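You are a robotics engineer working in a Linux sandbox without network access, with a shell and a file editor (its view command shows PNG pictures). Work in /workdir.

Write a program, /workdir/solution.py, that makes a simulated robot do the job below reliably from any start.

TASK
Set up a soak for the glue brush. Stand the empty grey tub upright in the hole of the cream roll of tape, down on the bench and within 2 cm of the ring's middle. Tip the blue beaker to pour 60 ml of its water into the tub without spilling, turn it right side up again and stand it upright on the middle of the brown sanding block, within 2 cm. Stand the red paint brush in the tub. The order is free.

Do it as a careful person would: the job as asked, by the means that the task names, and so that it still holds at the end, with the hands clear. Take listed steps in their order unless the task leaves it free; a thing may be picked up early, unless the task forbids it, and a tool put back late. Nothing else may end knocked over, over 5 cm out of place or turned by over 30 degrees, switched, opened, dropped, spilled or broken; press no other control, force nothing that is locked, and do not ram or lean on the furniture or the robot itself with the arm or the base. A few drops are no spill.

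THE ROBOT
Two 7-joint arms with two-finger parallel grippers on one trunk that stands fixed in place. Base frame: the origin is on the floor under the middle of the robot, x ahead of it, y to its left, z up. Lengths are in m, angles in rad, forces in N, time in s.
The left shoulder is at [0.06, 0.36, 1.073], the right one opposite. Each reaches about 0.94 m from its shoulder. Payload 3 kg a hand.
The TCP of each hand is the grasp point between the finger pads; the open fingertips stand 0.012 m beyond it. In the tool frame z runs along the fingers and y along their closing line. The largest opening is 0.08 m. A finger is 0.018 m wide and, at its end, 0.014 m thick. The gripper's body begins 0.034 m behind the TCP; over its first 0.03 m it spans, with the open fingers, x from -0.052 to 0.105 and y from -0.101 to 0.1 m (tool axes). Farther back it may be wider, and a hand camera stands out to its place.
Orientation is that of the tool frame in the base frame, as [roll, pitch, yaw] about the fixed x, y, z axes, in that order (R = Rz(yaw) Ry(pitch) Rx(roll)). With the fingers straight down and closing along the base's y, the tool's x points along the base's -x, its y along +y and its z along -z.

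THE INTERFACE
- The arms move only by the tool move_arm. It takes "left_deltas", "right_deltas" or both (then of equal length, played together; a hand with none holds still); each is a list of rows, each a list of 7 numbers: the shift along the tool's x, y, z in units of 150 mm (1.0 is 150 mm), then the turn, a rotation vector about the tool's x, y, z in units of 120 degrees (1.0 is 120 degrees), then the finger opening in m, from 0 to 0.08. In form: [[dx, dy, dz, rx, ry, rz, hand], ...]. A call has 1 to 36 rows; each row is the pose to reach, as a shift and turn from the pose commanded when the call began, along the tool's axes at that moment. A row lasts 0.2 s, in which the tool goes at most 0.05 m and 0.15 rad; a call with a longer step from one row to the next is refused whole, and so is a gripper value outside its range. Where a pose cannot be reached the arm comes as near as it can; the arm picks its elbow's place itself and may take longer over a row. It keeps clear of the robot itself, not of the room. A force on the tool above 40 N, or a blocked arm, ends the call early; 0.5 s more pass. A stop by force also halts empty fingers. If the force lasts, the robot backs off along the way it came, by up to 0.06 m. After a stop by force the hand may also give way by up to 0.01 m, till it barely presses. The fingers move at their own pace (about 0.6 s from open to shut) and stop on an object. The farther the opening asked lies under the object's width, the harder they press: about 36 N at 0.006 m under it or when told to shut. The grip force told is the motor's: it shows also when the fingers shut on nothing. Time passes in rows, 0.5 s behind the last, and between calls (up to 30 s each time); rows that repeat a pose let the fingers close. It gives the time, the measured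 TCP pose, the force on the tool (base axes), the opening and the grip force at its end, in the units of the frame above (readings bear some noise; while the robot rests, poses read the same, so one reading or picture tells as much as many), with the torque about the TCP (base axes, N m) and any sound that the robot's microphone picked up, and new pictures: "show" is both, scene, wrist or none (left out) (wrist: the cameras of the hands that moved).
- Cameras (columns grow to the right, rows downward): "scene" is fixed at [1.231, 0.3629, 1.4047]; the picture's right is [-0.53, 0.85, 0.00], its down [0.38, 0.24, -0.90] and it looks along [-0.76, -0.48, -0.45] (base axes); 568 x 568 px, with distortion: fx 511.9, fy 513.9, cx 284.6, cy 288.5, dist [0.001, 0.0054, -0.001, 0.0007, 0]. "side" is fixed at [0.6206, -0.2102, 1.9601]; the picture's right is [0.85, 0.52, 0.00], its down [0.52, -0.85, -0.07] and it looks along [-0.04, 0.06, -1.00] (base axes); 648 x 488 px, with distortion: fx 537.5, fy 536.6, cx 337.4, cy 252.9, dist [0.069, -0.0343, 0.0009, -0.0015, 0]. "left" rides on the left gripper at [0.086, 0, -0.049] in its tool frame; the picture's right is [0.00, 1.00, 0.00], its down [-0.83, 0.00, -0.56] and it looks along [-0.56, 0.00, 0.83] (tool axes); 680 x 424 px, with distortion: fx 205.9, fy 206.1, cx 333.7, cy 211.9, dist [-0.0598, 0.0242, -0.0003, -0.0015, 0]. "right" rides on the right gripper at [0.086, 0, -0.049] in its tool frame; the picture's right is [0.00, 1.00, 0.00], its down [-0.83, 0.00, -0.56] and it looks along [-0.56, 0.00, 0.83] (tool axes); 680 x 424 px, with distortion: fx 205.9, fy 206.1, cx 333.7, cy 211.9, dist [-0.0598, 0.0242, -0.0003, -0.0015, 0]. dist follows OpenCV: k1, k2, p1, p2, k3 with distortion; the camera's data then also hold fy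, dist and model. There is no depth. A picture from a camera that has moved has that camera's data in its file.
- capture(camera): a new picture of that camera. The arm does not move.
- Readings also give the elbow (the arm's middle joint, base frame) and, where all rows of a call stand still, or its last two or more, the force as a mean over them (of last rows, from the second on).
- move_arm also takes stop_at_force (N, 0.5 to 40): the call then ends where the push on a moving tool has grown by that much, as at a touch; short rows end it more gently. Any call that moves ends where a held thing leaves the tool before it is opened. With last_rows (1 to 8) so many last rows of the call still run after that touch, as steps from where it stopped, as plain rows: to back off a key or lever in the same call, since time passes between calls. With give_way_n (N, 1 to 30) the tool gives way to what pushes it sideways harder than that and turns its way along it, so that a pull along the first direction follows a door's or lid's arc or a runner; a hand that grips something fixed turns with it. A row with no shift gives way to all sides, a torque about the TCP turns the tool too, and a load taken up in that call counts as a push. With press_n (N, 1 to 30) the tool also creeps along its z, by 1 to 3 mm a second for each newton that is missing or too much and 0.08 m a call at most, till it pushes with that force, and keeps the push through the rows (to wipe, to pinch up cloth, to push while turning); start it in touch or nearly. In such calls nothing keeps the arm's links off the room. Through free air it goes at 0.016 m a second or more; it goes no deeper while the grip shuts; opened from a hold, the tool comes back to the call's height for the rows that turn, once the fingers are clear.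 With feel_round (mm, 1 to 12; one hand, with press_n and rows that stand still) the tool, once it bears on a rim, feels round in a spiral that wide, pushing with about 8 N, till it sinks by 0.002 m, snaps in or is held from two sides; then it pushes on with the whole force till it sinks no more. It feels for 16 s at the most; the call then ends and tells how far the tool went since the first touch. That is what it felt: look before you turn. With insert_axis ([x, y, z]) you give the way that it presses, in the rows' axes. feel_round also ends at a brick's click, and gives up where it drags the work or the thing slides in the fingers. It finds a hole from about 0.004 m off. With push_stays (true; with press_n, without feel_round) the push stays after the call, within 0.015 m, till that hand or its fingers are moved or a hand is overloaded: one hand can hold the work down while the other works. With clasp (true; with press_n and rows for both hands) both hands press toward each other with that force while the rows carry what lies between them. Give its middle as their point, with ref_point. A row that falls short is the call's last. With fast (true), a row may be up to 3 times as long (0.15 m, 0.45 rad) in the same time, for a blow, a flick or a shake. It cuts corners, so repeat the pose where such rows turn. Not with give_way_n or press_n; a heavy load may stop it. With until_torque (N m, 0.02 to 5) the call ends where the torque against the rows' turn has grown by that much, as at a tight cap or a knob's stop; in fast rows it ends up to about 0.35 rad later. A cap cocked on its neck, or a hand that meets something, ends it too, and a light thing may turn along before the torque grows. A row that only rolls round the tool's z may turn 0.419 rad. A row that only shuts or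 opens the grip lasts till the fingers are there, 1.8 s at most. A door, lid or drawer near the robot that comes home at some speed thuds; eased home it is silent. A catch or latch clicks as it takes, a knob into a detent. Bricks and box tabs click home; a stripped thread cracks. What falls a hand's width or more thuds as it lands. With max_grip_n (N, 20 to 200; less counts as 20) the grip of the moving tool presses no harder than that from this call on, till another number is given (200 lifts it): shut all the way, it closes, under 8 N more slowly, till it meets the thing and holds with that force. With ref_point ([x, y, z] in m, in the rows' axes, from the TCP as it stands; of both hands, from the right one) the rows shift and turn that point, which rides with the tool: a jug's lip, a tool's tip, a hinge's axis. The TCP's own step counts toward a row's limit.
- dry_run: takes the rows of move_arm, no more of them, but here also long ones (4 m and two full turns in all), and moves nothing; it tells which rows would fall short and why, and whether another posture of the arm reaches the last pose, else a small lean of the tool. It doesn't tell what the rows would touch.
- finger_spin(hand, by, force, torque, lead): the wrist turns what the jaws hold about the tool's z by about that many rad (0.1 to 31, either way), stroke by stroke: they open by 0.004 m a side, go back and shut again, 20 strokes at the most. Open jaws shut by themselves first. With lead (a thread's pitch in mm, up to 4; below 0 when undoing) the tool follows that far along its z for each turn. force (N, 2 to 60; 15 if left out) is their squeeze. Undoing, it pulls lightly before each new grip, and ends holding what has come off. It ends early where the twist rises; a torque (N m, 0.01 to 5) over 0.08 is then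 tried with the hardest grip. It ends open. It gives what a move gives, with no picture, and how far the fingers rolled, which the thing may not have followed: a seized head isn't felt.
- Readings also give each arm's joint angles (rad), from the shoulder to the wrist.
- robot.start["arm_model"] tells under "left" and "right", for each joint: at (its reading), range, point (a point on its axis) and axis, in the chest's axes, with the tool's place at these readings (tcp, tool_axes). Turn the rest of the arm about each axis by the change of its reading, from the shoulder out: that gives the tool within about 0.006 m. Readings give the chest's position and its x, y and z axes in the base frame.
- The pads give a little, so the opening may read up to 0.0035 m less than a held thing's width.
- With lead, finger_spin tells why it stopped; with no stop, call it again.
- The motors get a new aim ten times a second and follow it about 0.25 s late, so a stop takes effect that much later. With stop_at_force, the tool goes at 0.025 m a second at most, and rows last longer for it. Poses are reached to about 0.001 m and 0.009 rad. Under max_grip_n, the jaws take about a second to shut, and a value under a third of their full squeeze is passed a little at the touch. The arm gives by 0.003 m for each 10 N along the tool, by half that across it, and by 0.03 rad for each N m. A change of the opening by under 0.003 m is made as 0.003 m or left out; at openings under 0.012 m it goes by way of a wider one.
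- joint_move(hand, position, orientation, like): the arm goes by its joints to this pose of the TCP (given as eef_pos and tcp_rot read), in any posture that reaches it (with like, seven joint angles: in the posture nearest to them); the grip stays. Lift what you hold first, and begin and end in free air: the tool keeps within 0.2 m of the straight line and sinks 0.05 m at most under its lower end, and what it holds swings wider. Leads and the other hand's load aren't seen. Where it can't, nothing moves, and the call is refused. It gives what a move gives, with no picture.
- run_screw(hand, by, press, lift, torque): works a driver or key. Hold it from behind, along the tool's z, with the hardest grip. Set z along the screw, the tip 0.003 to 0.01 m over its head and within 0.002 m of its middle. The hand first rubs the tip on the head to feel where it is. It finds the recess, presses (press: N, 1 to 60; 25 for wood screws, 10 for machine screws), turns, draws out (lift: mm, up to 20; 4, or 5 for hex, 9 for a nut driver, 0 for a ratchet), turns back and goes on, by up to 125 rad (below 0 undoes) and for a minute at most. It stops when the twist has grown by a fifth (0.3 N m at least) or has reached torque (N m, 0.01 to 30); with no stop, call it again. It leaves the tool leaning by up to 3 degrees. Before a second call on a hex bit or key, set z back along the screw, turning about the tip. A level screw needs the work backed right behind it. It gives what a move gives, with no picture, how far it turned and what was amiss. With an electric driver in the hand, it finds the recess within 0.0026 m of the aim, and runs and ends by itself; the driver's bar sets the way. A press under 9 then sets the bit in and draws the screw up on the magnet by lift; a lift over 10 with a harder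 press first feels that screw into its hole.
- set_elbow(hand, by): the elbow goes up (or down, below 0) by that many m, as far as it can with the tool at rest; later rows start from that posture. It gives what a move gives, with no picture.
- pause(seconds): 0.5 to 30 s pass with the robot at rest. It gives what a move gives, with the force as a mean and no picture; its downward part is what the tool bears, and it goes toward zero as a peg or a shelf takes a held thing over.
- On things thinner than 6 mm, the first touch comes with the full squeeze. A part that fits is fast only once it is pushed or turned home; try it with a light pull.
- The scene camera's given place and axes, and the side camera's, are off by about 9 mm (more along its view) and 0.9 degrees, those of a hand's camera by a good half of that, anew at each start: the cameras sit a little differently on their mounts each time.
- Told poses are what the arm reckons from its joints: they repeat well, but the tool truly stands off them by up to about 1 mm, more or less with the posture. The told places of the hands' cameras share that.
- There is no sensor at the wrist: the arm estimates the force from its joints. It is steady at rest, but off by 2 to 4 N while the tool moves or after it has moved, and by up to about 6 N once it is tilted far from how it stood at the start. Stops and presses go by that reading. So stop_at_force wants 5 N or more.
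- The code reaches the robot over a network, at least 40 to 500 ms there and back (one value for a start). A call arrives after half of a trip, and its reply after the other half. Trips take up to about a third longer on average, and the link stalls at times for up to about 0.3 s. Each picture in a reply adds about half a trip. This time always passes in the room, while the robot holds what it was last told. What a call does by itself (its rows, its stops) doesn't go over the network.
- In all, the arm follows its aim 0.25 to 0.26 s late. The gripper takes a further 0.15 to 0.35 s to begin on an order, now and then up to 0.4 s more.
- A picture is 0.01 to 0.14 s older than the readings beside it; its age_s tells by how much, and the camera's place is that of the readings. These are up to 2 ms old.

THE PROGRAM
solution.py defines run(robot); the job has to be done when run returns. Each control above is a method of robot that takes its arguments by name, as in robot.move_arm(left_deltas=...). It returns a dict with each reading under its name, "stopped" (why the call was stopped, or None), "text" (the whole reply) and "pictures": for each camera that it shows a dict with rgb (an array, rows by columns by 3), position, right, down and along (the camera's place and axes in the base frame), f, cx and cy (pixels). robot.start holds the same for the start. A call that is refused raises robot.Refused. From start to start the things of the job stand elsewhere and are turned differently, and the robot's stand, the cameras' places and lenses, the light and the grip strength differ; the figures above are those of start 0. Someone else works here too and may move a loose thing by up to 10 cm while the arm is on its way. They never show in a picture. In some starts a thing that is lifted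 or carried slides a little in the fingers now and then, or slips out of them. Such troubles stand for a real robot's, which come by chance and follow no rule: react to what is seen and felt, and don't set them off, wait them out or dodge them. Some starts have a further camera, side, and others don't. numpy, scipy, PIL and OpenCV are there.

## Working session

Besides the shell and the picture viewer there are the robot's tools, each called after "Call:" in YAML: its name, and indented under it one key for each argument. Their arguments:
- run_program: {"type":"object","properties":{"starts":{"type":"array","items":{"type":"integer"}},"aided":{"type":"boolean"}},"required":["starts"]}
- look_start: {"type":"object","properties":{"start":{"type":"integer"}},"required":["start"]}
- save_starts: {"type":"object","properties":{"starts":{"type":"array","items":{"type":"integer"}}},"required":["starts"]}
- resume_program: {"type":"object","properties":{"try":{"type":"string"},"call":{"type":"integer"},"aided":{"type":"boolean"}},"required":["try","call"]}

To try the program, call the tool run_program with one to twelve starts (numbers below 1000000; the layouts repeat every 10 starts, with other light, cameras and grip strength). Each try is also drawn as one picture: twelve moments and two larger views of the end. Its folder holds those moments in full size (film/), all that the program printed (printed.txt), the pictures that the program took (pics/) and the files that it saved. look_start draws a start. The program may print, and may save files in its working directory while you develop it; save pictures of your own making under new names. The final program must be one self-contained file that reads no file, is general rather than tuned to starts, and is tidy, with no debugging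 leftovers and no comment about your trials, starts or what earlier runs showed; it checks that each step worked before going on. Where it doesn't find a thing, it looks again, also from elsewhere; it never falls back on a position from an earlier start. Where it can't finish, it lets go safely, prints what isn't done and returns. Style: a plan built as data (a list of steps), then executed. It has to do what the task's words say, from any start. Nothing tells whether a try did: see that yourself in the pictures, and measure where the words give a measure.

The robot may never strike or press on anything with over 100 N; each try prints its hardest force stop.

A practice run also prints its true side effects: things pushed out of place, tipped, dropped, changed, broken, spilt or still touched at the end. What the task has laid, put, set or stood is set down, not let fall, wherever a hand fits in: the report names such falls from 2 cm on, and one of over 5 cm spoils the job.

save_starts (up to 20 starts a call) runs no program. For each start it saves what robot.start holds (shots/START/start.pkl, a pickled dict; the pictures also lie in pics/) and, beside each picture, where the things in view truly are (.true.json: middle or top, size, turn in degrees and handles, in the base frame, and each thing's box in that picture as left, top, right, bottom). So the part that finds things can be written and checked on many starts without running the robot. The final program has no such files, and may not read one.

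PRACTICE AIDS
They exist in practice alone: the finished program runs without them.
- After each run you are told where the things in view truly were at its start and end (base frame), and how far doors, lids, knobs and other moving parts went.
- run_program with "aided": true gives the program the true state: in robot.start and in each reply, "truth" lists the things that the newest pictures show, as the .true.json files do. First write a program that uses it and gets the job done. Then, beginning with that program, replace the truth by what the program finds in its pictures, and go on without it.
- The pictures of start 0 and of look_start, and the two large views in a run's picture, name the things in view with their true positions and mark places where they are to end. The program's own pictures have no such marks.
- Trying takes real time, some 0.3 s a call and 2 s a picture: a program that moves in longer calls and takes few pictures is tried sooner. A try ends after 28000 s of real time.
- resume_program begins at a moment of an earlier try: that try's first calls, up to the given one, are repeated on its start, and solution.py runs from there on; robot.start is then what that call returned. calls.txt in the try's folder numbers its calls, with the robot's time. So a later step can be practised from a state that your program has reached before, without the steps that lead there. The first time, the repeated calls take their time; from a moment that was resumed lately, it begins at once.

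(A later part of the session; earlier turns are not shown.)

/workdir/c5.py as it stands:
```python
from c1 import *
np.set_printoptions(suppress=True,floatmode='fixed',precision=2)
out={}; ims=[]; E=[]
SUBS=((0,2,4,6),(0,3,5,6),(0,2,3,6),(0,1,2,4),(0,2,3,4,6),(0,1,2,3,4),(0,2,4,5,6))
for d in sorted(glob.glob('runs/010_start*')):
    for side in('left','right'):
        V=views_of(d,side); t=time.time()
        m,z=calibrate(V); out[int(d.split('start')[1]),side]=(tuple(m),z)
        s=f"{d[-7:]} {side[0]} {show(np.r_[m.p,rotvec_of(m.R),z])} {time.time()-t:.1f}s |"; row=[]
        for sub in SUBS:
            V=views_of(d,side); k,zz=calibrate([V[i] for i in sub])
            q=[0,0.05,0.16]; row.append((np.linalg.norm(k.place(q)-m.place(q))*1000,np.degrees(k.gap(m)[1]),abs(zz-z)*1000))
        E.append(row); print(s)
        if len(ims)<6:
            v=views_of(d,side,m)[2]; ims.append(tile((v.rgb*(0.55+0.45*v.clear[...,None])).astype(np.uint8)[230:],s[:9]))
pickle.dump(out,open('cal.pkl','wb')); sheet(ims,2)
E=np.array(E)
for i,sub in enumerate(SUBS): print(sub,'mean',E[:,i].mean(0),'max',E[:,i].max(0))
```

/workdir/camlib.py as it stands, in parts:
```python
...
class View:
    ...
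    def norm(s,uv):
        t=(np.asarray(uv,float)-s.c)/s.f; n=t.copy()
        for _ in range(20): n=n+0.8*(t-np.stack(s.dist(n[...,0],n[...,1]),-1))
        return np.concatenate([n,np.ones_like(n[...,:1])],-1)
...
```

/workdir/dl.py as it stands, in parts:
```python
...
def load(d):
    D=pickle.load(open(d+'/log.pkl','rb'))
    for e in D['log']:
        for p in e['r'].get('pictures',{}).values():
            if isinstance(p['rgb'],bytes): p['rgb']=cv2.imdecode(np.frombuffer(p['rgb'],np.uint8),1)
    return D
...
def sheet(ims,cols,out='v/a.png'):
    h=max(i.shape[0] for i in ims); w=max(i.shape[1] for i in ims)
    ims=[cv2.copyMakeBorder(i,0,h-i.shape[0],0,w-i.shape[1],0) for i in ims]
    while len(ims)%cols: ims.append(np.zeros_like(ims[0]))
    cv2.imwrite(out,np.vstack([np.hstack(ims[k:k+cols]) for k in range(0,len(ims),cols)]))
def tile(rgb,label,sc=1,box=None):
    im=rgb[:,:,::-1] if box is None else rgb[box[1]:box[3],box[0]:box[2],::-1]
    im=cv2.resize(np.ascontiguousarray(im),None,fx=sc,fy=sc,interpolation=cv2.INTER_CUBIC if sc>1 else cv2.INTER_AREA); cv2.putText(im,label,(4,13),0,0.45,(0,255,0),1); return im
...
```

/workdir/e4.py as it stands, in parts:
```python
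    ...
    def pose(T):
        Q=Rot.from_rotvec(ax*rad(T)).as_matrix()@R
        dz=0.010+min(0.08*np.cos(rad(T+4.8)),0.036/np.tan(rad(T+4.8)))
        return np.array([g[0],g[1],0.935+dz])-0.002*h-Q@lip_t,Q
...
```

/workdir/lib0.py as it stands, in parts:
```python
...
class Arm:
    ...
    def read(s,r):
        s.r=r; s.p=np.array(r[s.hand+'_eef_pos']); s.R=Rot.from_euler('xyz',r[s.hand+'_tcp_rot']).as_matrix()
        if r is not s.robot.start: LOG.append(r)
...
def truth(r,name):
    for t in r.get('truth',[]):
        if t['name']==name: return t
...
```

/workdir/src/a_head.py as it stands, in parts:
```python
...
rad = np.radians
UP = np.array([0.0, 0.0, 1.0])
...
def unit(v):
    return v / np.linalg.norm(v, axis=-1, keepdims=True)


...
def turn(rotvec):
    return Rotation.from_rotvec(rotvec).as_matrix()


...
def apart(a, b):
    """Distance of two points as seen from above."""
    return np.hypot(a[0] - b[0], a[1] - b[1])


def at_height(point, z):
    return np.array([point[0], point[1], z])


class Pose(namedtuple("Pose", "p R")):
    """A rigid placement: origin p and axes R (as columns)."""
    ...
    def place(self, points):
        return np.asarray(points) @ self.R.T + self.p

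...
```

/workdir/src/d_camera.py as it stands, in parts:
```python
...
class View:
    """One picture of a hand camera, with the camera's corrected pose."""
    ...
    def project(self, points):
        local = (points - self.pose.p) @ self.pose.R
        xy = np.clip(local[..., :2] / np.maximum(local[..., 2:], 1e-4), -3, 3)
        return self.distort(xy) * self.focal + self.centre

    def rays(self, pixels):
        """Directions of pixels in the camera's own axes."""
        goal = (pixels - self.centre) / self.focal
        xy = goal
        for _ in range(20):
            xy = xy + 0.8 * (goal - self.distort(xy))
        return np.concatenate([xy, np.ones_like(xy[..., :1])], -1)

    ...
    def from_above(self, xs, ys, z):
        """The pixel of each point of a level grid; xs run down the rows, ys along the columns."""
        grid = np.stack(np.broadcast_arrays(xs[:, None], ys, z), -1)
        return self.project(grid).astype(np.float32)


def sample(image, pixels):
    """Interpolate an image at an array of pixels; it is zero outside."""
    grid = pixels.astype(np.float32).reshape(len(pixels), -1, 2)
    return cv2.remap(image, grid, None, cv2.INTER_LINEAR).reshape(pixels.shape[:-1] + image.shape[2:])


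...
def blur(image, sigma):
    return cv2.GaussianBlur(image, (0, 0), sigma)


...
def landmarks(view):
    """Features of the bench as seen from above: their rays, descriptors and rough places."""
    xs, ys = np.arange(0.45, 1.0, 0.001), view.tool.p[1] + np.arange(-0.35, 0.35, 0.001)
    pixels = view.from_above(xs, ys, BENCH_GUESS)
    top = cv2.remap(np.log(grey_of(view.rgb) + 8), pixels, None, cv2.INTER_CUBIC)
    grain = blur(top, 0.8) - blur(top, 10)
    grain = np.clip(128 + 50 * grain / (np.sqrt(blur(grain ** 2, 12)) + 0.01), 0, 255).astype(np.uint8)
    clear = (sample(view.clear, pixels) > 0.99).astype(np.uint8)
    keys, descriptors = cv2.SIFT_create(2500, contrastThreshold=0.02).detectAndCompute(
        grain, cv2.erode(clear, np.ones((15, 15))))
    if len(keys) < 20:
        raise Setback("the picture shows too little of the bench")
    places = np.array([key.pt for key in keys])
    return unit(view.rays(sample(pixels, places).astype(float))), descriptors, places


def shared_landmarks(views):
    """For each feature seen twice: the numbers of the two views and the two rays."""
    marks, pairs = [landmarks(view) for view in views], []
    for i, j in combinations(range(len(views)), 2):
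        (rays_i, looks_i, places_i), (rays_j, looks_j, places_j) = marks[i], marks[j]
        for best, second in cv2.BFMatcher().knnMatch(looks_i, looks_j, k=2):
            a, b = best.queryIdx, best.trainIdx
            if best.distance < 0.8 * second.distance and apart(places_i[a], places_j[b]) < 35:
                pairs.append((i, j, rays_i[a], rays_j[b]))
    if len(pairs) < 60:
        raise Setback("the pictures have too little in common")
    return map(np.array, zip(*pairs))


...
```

View /workdir/v/a.png

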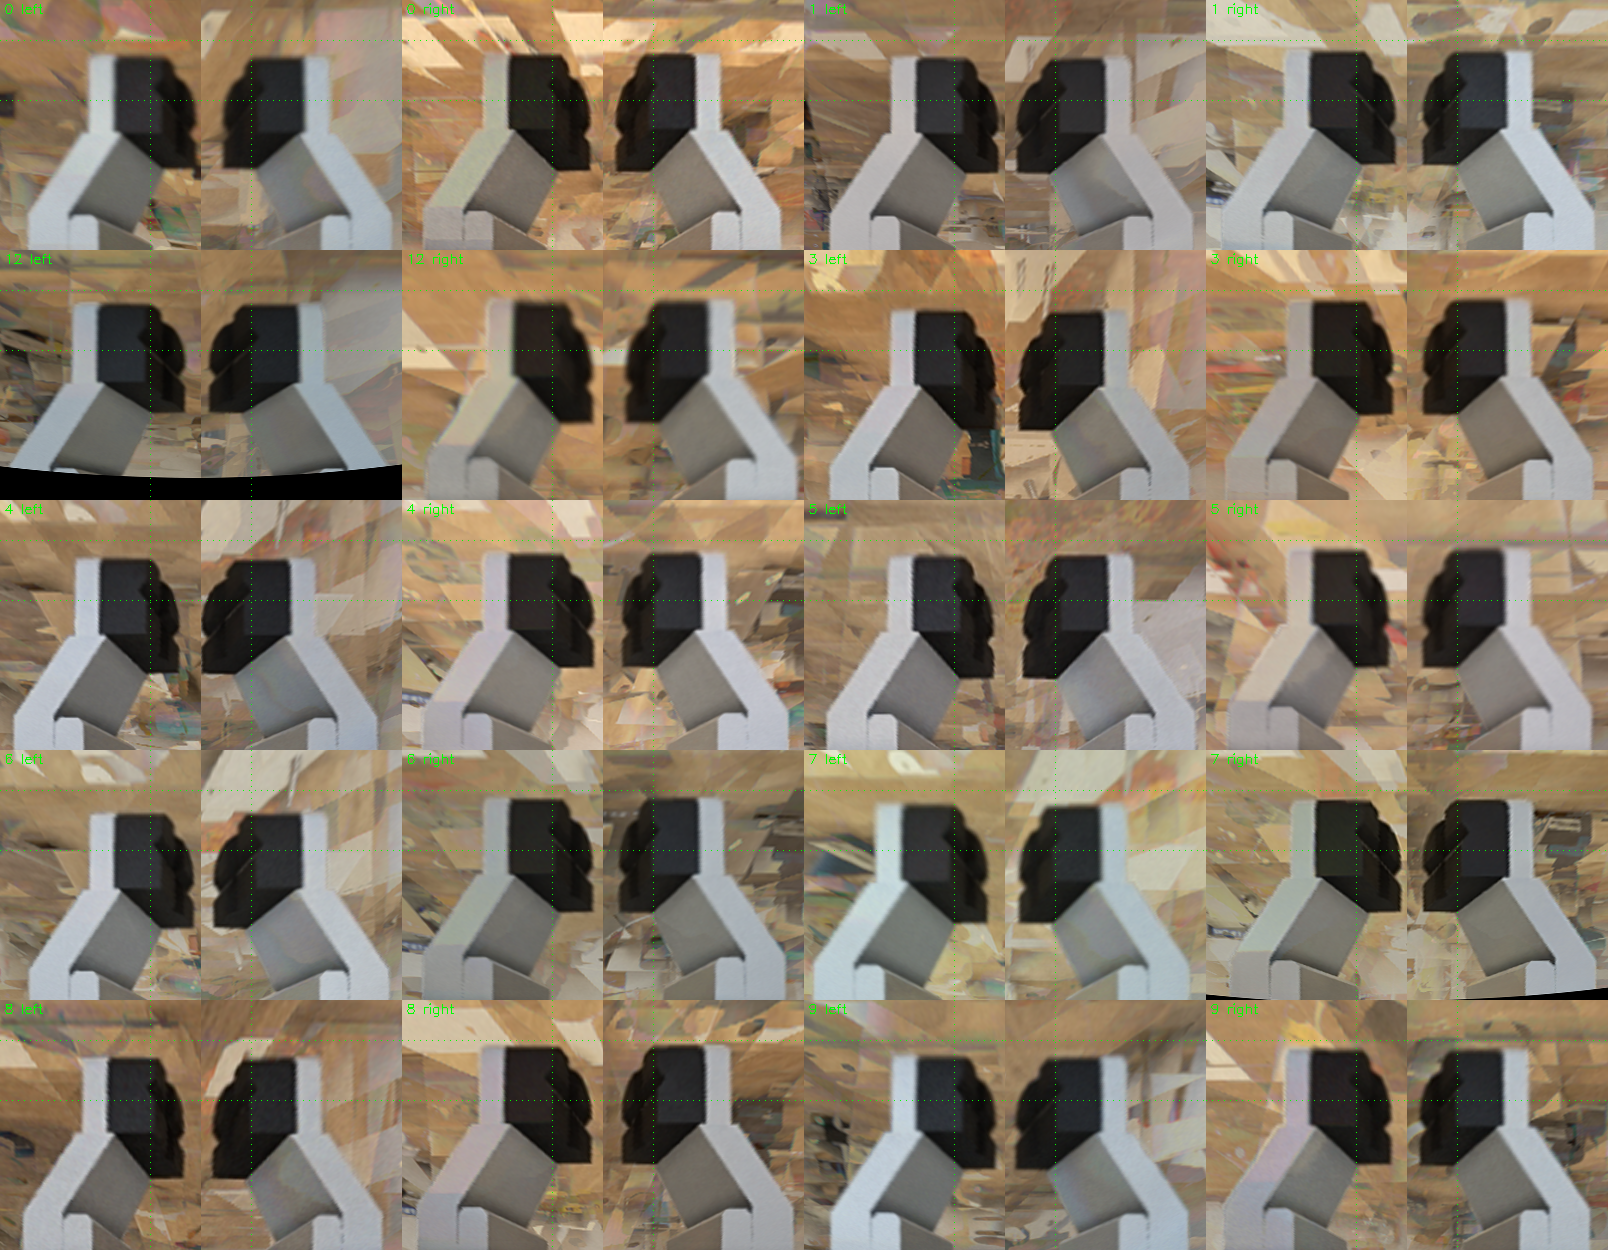

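```bash
cd /workdir && python3 - <<'E'
p='/workdir/src/d_camera.py'; s=open(p).read()
s=s.replace('''    places = np.array([key.pt for key in keys])
    return unit(view.rays(sample(pixels, places).astype(float))), descriptors, places
''','''    cells = np.array([key.pt for key in keys])
    return unit(view.rays(sample(pixels, cells).astype(float))), descriptors, cells * 0.001 + [ys[0], xs[0]]
''').replace("places_j[b]) < 35","places_j[b]) < 0.035")
open(p,'w').write(s)
E
python3 c5.py
```

```text
_start0 l [-2.00 -1.70  2.20] [-0.08  0.51 -0.29] z 0.8506 1.6s |
_start0 r [ 1.70  0.10 -6.80] [-0.50 -0.21  0.22] z 0.8491 1.6s |
_start1 l [-4.40  3.90  6.70] [-0.27  0.22  0.33] z 0.8502 1.4s |
_start1 r [1.30 1.20 4.90] [-0.14  0.19 -0.36] z 0.8505 1.5s |
start12 l [-0.20  1.10 18.40] [-0.08 -0.05 -0.18] z 0.8510 1.5s |
start12 r [-2.50  3.50 -9.80] [0.18 0.17 0.07] z 0.8505 1.5s |
_start3 l [-3.30  2.40 -4.00] [-0.16  0.38  0.04] z 0.8504 1.5s |
_start3 r [-0.90 -1.60 -2.60] [-0.45 -0.27 -0.23] z 0.8498 1.5s |
_start4 l [-3.50  1.10  4.30] [-0.28 -0.17  0.22] z 0.8506 1.5s |
_start4 r [ 3.10 -0.90 -0.00] [ 0.21 -0.07  0.02] z 0.8496 1.4s |
_start5 l [-3.60  4.30 -7.10] [-0.06 -0.02 -0.06] z 0.8506 1.5s |
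_start5 r [ -3.80  -2.80 -12.60] [-0.15 -0.49 -0.09] z 0.8495 1.5s |
_start6 l [-5.90  1.80  4.30] [-0.90  0.05 -0.51] z 0.8508 1.6s |
_start6 r [ 3.00 -1.00 -1.00] [0.14 0.25 0.10] z 0.8493 1.4s |
_start7 l [ 3.40  2.20 -0.20] [-0.41  0.20 -0.64] z 0.8504 1.5s |
_start7 r [-0.70  1.20  8.20] [-0.14 -0.42 -0.42] z 0.8496 1.5s |
_start8 l [ -4.40  -0.80 -12.90] [-0.41  0.72  0.46] z 0.8504 1.6s |
_start8 r [1.80 2.10 1.00] [-0.31  0.10 -0.19] z 0.8501 1.5s |
_start9 l [-4.20  0.20  3.90] [-0.16  0.49  0.03] z 0.8511 1.5s |
_start9 r [-0.60  0.30 -1.60] [-0.49 -0.16  0.01] z 0.8506 1.6s |
(0, 2, 4, 6) mean [0.18 0.10 0.44] max [0.32 0.26 1.25]
(0, 3, 5, 6) mean [0.16 0.10 0.53] max [0.32 0.24 1.18]
(0, 2, 3, 6) mean [0.15 0.09 0.47] max [0.30 0.27 1.12]
(0, 1, 2, 4) mean [0.21 0.12 0.41] max [0.53 0.38 1.70]
(0, 2, 3, 4, 6) mean [0.13 0.06 0.33] max [0.37 0.15 0.78]
(0, 1, 2, 3, 4) mean [0.10 0.05 0.19] max [0.18 0.08 0.46]
(0, 2, 4, 5, 6) mean [0.10 0.05 0.15] max [0.20 0.12 0.37]
```

```bash
cd /workdir && cat > data.py <<'E'
import sys,time,os
for f in os.environ.get('SRC','a_head d_camera').split(): exec(open(f'src/{f}.py').read())
from dl import *
np.set_printoptions(suppress=True,precision=2,linewidth=200)
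CAL=pickle.load(open('cal.pkl','rb'))
NAMES={'glue tub':'tub','masking tape':'ring','water beaker':'beaker','sanding block':'block','paint brush':'brush'}
def views(d):
    D=load(d); s=int(d.split('start')[1]); op={'left':.08,'right':.08}; T={}; out=[]
    for i,e in enumerate(D['log']):
        side=e['side']; op[side]=e['r'].get(side+'_opening',op[side])
        if e['r'].get('pictures'):
            v=View(e['r']['pictures'][side],Pose(*e['pose']),op[side],Pose(*CAL[s,side][0])); v.tag=e['tag']; v.side=side; v.start=s; v.n=i+1; v.bench=CAL[s,side][1]
            v.truth={NAMES[t['name']]:t for t in e['r'].get('truth',[]) if t['name'] in NAMES}; out.append(v)
    return out
def tpose(v,n):
    t=v.truth[n]; R=turn(UP*rad(t['yaw']+(180 if n=='brush' else 0)))
    if n=='brush': return Pose(at_height(t['centre'],0.856)-R[:,0]*0.088,R)
    return Pose(np.array(t['centre'])-UP*dict(tub=.0425,ring=.0125,beaker=.04,block=.015)[n],R)
E
cat > k1.py <<'E'
from data import *
for d in sorted(glob.glob('runs/010_start*')):
    V=views(d)
    for side in('left','right'):
        row=[]
        for v in V:
            if v.side!=side: continue
            px=v.from_above(np.arange(0.63,0.78,0.004),v.tool.p[1]+np.arange(-.2,.2,0.004),0.85); ok=sample(v.clear,px)>0.99
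            c=sample(v.rgb,px)[ok].astype(float); l=np.log(c+4)
            row.append(f"{np.median(c[:,1]):3.0f}/{np.median(l[:,0]-l[:,2]):.2f}/{np.median(l[:,1]-(l[:,0]+l[:,2])/2):.2f}")
        print(d[-2:],side[0],' '.join(row))
E
python3 k1.py
```

```text
t0 l 125/0.62/0.07 114/0.59/0.06 108/0.60/0.06 133/0.63/0.07  99/0.62/0.08 124/0.62/0.07 106/0.58/0.06
t0 r 147/0.72/0.07 144/0.74/0.07 137/0.72/0.08 139/0.72/0.07 124/0.68/0.06 150/0.73/0.08 107/0.68/0.05
t1 l 116/0.56/0.05 110/0.54/0.04 116/0.56/0.05 107/0.56/0.05 100/0.54/0.05 112/0.56/0.05  96/0.55/0.04
t1 r 144/0.43/0.06 148/0.45/0.06 142/0.44/0.07 146/0.45/0.07 114/0.39/0.06 147/0.45/0.07 117/0.39/0.05
12 l 101/0.60/0.07 110/0.57/0.06 106/0.56/0.07 113/0.59/0.08 102/0.49/0.07 114/0.60/0.07 104/0.56/0.06
12 r 139/0.67/0.07 133/0.68/0.07 140/0.65/0.07 139/0.67/0.07 109/0.56/0.06 124/0.69/0.08 128/0.65/0.07
t3 l 116/0.69/0.07 133/0.63/0.06 118/0.67/0.06 121/0.69/0.08 119/0.69/0.07 126/0.69/0.07 106/0.64/0.05
t3 r 132/0.67/0.07 119/0.70/0.07 132/0.69/0.08 111/0.64/0.06  99/0.62/0.06 142/0.70/0.08 115/0.65/0.06
t4 l 118/0.48/0.04 118/0.47/0.04 110/0.47/0.04 116/0.48/0.05 112/0.48/0.05 126/0.48/0.05 113/0.46/0.04
t4 r 150/0.48/0.05 134/0.51/0.05 160/0.49/0.06 144/0.49/0.04 104/0.42/0.03 176/0.51/0.06 115/0.44/0.04
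t5 l 141/0.42/0.04 127/0.42/0.04 116/0.41/0.03 126/0.41/0.04 127/0.40/0.04 139/0.43/0.04 128/0.40/0.03
t5 r 148/0.43/0.04 152/0.45/0.05 160/0.42/0.04 158/0.45/0.05 118/0.43/0.04 151/0.46/0.05 135/0.42/0.03
t6 l 132/0.45/0.06 122/0.44/0.06 123/0.43/0.06 129/0.42/0.06 124/0.40/0.06 127/0.45/0.06 116/0.44/0.05
t6 r 125/0.42/0.07 131/0.44/0.07 130/0.44/0.08 116/0.45/0.07 105/0.38/0.06 139/0.45/0.08 118/0.42/0.06
t7 l 157/0.45/0.10 145/0.45/0.09 151/0.44/0.10 157/0.44/0.10 126/0.42/0.10 154/0.46/0.11 123/0.44/0.09
t7 r 134/0.48/0.09 138/0.49/0.10 134/0.49/0.10 132/0.48/0.09 118/0.45/0.07 138/0.50/0.10 135/0.47/0.09
t8 l 115/0.60/0.06 113/0.57/0.05 109/0.57/0.05 114/0.58/0.06 101/0.51/0.05 118/0.60/0.06 100/0.57/0.04
t8 r 113/0.60/0.05 126/0.61/0.07 128/0.59/0.06 130/0.60/0.06 100/0.50/0.05 143/0.62/0.07 108/0.58/0.06
t9 l 127/0.50/0.06 113/0.47/0.05 121/0.48/0.05 118/0.51/0.06 112/0.41/0.06 129/0.50/0.06 109/0.40/0.05
t9 r 134/0.57/0.07 143/0.57/0.07 131/0.54/0.06 152/0.56/0.07 119/0.52/0.06 137/0.58/0.07 116/0.55/0.06
```

```bash
cd /workdir && cat > k2.py <<'E'
from data import *
rng=np.random.default_rng(0)
def feat(rgb):
    l=np.log(blur(rgb.astype(np.float32),0.7)+6); return np.dstack([l.mean(2),l[...,0]-l[...,2],l[...,1]-(l[...,0]+l[...,2])/2])
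def wood(V):
    o=[]
    for v in V:
        px=v.from_above(np.arange(0.62,0.78,0.004),v.tool.p[1]+np.arange(-.2,.2,0.004),0.85); o.append(sample(feat(v.rgb),px)[sample(v.clear,px)>0.99])
    return np.median(np.vstack(o),0)
def pts(n,k=40):
    a=rng.uniform(0,7,k); u=rng.uniform(0,1,k); w=rng.uniform(-1,1,k); c=np.column_stack([np.cos(a),np.sin(a),0*a])
    if n=='tub': return c*0.033*np.sqrt(u)[:,None]+UP*(0.045+0.035*w[:,None])
    if n=='beaker': return c*0.026*np.sqrt(u)[:,None]+UP*(0.04+0.035*w[:,None])
    if n=='ring': return c*(0.049+0.004*w[:,None])+UP*0.025
    if n=='block': return np.column_stack([0.05*w,0.052*u-0.026,0*u+0.03])
    if n=='handle': return np.column_stack([0.125+0.04*w,0.006*u-.003,0*u+0.003])
    if n=='ferrule': return np.column_stack([0.058+0.011*w,0.03*u-.015,0*u+0.005])
    if n=='bristles': return np.column_stack([0.022+0.016*w,0.03*u-.015,0*u+0.003])
S={n:[] for n in('wood','tub','beaker','ring','block','handle','ferrule','bristles')}; W={}
for d in sorted(glob.glob('runs/010_start*')):
    A=views(d)
    for side in('left','right'):
        V=[v for v in A if v.side==side]; w=wood(V[:5]); W[V[0].start,side]=w; per={n:[] for n in S}
        for v in V:
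            F=feat(v.rgb)-w
            for n in S:
                t='brush' if n in('handle','ferrule','bristles') else n
                if n=='wood':
                    P=np.column_stack([rng.uniform(.63,.78,40),v.tool.p[1]+rng.uniform(-.25,.25,40),np.full(40,.85)])
                    if v.truth: P=P[np.min([np.linalg.norm(P[:,:2]-q['centre'][:2],axis=1) for q in v.truth.values()],0)>0.11]
                    if not len(P): continue
                elif t not in v.truth or apart(v.truth[t]['centre'],v.pose.p)>0.3: continue
                else: P=tpose(v,t).place(pts(n))
                px=v.project(P); ok=sample(v.clear,px)>0.99; per[n].append(sample(F,px)[ok])
        line=f'{d[-2:]} {side[0]}'
        for n in S:
            if per[n] and len(np.vstack(per[n])):
                c=np.vstack(per[n]); S[n].append(c); line+=f' {n[:3]} '+'/'.join('%.2f'%q for q in np.median(c,0))
        print(line)
pickle.dump(W,open('wood.pkl','wb'))
im=np.full((800,1600,3),255,np.uint8); col=dict(wood=(60,120,160),tub=(128,128,128),beaker=(200,100,0),ring=(0,200,200),block=(0,120,255),handle=(0,0,255),ferrule=(200,0,200),bristles=(0,0,0))
for n,c in S.items():
    c=np.vstack(c); print(n,len(c),'5/25/50/75/95',np.percentile(c,[5,25,50,75,95],axis=0).T.round(2).tolist())
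    for q in c[rng.permutation(len(c))[:1500]]:
        cv2.circle(im,(int(400+q[1]*300),int(250-q[2]*800)),1,col[n],-1); cv2.circle(im,(int(1200+q[1]*300),int(200-q[0]*250)),1,col[n],-1)
cv2.imwrite('v/a.png',im)
E
python3 k2.py
```

```text
t0 l woo 0.02/-0.03/-0.01 bea -0.16/-0.83/-0.04 rin 0.48/-0.15/0.05 blo -0.08/0.43/0.06
t0 r woo 0.04/-0.00/0.00 tub -0.29/-0.32/-0.04 bea -0.31/-0.80/-0.05 rin 0.33/-0.18/0.03 blo -0.18/0.35/0.03 han -0.59/0.89/-0.50 fer -0.04/-0.47/-0.05 bri -1.74/0.06/-0.08
t1 l woo -0.05/-0.07/-0.02 tub 0.09/-0.37/-0.04 bea -0.66/-0.46/-0.02 rin 0.44/-0.18/0.02 blo -0.12/0.43/0.05
t1 r woo 0.02/0.01/0.00 tub 0.12/-0.43/-0.05 bea -0.67/-0.63/-0.01 rin 0.12/-0.17/0.01 han -0.64/0.94/-0.54 fer -0.04/-0.33/-0.04 bri -1.72/0.09/-0.08
12 l woo 0.02/-0.03/-0.01 tub 0.16/-0.40/-0.04 bea -0.37/-0.79/-0.03 rin 0.49/-0.15/0.05 blo -0.15/0.45/0.06
12 r woo 0.01/0.03/0.01 tub -0.07/-0.43/-0.03 bea -0.40/-0.71/-0.03 rin 0.31/-0.19/0.03 han -0.66/0.89/-0.51 fer 0.15/-0.45/-0.04 bri -2.11/-0.19/-0.09
t3 l woo 0.03/-0.06/-0.01 tub -0.05/-0.33/-0.03 bea -0.61/-0.47/-0.01 rin 0.41/-0.16/0.04 blo -0.18/0.42/0.05
t3 r woo 0.13/0.03/0.01 tub 0.02/-0.35/-0.03 bea -0.62/-0.60/-0.02 rin 0.20/-0.16/0.01 han -0.58/1.07/-0.52 fer -0.18/-0.39/-0.04 bri -1.80/0.25/-0.08
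t4 l woo 0.04/-0.02/-0.00 tub 0.16/-0.35/-0.03 bea -0.53/-0.61/-0.02 rin 0.49/-0.17/0.03 blo -0.12/0.43/0.05
t4 r woo 0.11/0.03/0.01 tub -0.09/-0.31/-0.03 bea -0.36/-0.67/-0.03 rin 0.18/-0.16/0.02 han -0.54/1.02/-0.53 fer -0.06/-0.31/-0.03 bri -1.63/0.11/-0.07
t5 l woo 0.02/-0.02/-0.00 bea -0.64/-0.54/-0.03 rin 0.40/-0.18/0.01 blo -0.09/0.44/0.06
t5 r woo 0.05/0.01/0.00 tub -0.02/-0.31/-0.05 bea -0.50/-0.58/-0.04 rin 0.30/-0.17/-0.00 han -0.57/0.90/-0.50 fer -0.03/-0.28/-0.05 bri -1.60/0.15/-0.08
t6 l woo -0.02/-0.03/-0.01 tub 0.01/-0.28/-0.02 bea -0.33/-0.67/-0.02 rin 0.46/-0.17/0.02 blo -0.20/0.42/0.05
t6 r woo 0.10/0.01/0.01 tub -0.43/-0.25/-0.03 bea -0.34/-0.64/-0.03 rin 0.42/-0.17/0.01 han -0.53/0.91/-0.49 fer 0.09/-0.31/-0.04 bri -1.35/0.07/-0.07
t7 l woo 0.00/-0.01/-0.00 tub -0.12/-0.28/-0.03 bea -0.65/-0.43/-0.02 rin 0.37/-0.17/0.01 blo -0.21/0.40/0.04
t7 r woo 0.07/0.02/0.01 tub -0.37/-0.24/-0.03 bea -0.35/-0.48/-0.01 rin 0.36/-0.20/-0.00 han -0.52/0.86/-0.45 fer 0.15/-0.38/-0.06 bri -1.89/0.02/-0.08
t8 l woo 0.03/-0.03/-0.01 tub 0.29/-0.50/-0.05 bea -0.18/-0.74/-0.03 rin 0.44/-0.15/0.04 blo -0.15/0.42/0.05
t8 r woo 0.06/0.02/0.01 tub 0.26/-0.48/-0.05 bea -0.28/-0.72/-0.03 rin 0.33/-0.18/0.03 han -0.57/0.84/-0.49 fer 0.15/-0.38/-0.04 bri -1.83/0.05/-0.08
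t9 l woo 0.02/-0.01/-0.00 tub 0.19/-0.40/-0.04 bea -0.38/-0.77/-0.03 rin 0.42/-0.12/0.05 blo -0.15/0.44/0.05
t9 r woo 0.03/0.00/-0.00 tub 0.22/-0.50/-0.05 rin 0.35/-0.17/0.03 han -0.63/0.90/-0.52 fer 0.14/-0.40/-0.04 bri -1.82/0.05/-0.07
wood 2215 5/25/50/75/95 [[-0.29, -0.09, 0.03, 0.12, 0.21], [-0.15, -0.07, -0.01, 0.03, 0.06], [-0.03, -0.02, -0.0, 0.01, 0.02]]
tub 2542 5/25/50/75/95 [[-1.55, -0.49, -0.11, 0.24, 0.43], [-0.59, -0.48, -0.33, -0.23, -0.09], [-0.07, -0.06, -0.04, -0.02, 0.02]]
beaker 2608 5/25/50/75/95 [[-1.1, -0.81, -0.48, -0.14, 0.05], [-0.91, -0.77, -0.63, -0.43, -0.3], [-0.05, -0.04, -0.03, -0.01, 0.02]]
ring 2456 5/25/50/75/95 [[0.03, 0.28, 0.38, 0.44, 0.51], [-0.22, -0.18, -0.17, -0.15, -0.12], [-0.01, 0.01, 0.02, 0.04, 0.05]]
block 2081 5/25/50/75/95 [[-0.57, -0.27, -0.14, -0.04, 0.06], [0.31, 0.38, 0.43, 0.47, 0.55], [0.02, 0.04, 0.05, 0.06, 0.08]]
handle 1718 5/25/50/75/95 [[-0.92, -0.67, -0.58, -0.51, -0.21], [0.5, 0.79, 0.91, 0.98, 1.09], [-0.56, -0.53, -0.51, -0.47, -0.3]]
ferrule 1886 5/25/50/75/95 [[-0.25, -0.1, 0.01, 0.23, 0.57], [-0.49, -0.41, -0.36, -0.3, -0.24], [-0.06, -0.05, -0.04, -0.04, -0.01]]
bristles 1850 5/25/50/75/95 [[-2.3, -1.96, -1.75, -1.58, -1.31], [-0.24, -0.02, 0.08, 0.17, 0.27], [-0.13, -0.1, -0.08, -0.06, -0.03]]
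```

View /workdir/v/a.png

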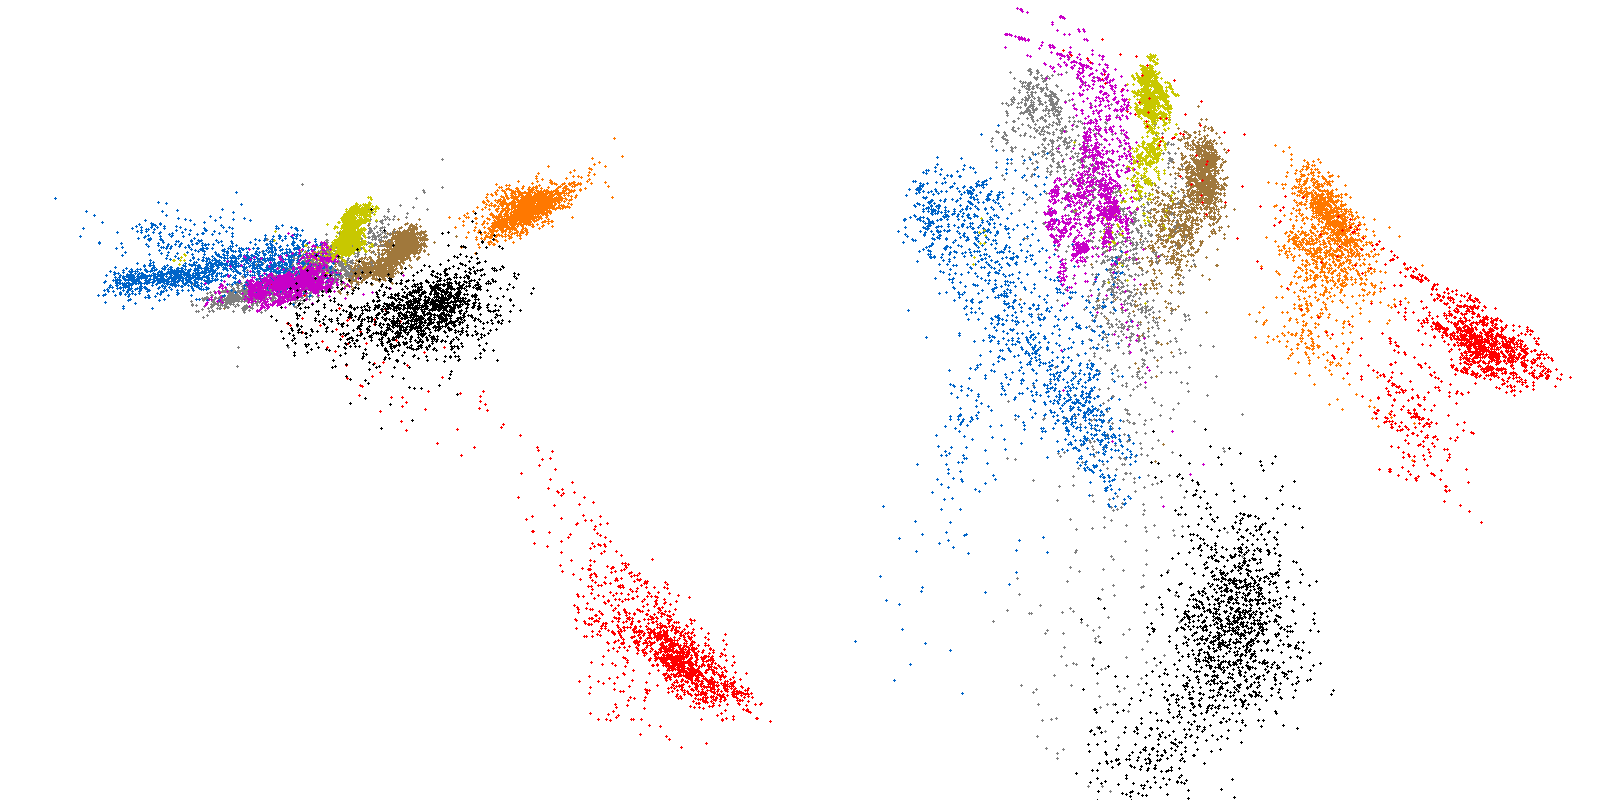

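```bash
cd /workdir && cat > k3.py <<'E'
from data import *
ims=[]
for d in ('runs/008_start5','runs/008_start8','runs/008_start7','runs/007_start3'):
    for v in views(d):
        if v.tag in('brush_high','brush_low'):
            P=tpose(v,'brush'); xs=np.arange(-0.01,0.19,0.00025); ys=np.arange(-0.035,0.035,0.00025)
            G=np.stack(np.broadcast_arrays(xs[None],ys[:,None],0.0),-1)
            im=cv2.remap(v.rgb,v.project(P.place(G)).astype(np.float32),None,cv2.INTER_CUBIC)
            for x in range(0,190,10): im[::8,(x+10)*4]=(0,255,0)
            for y in(-20,-10,0,10,20): im[(y+35)*4,::8]=(0,255,0)
            ims.append(tile(im,v.tag))
sheet(ims,2)
E
python3 k3.py
```

```text
(no output)
```

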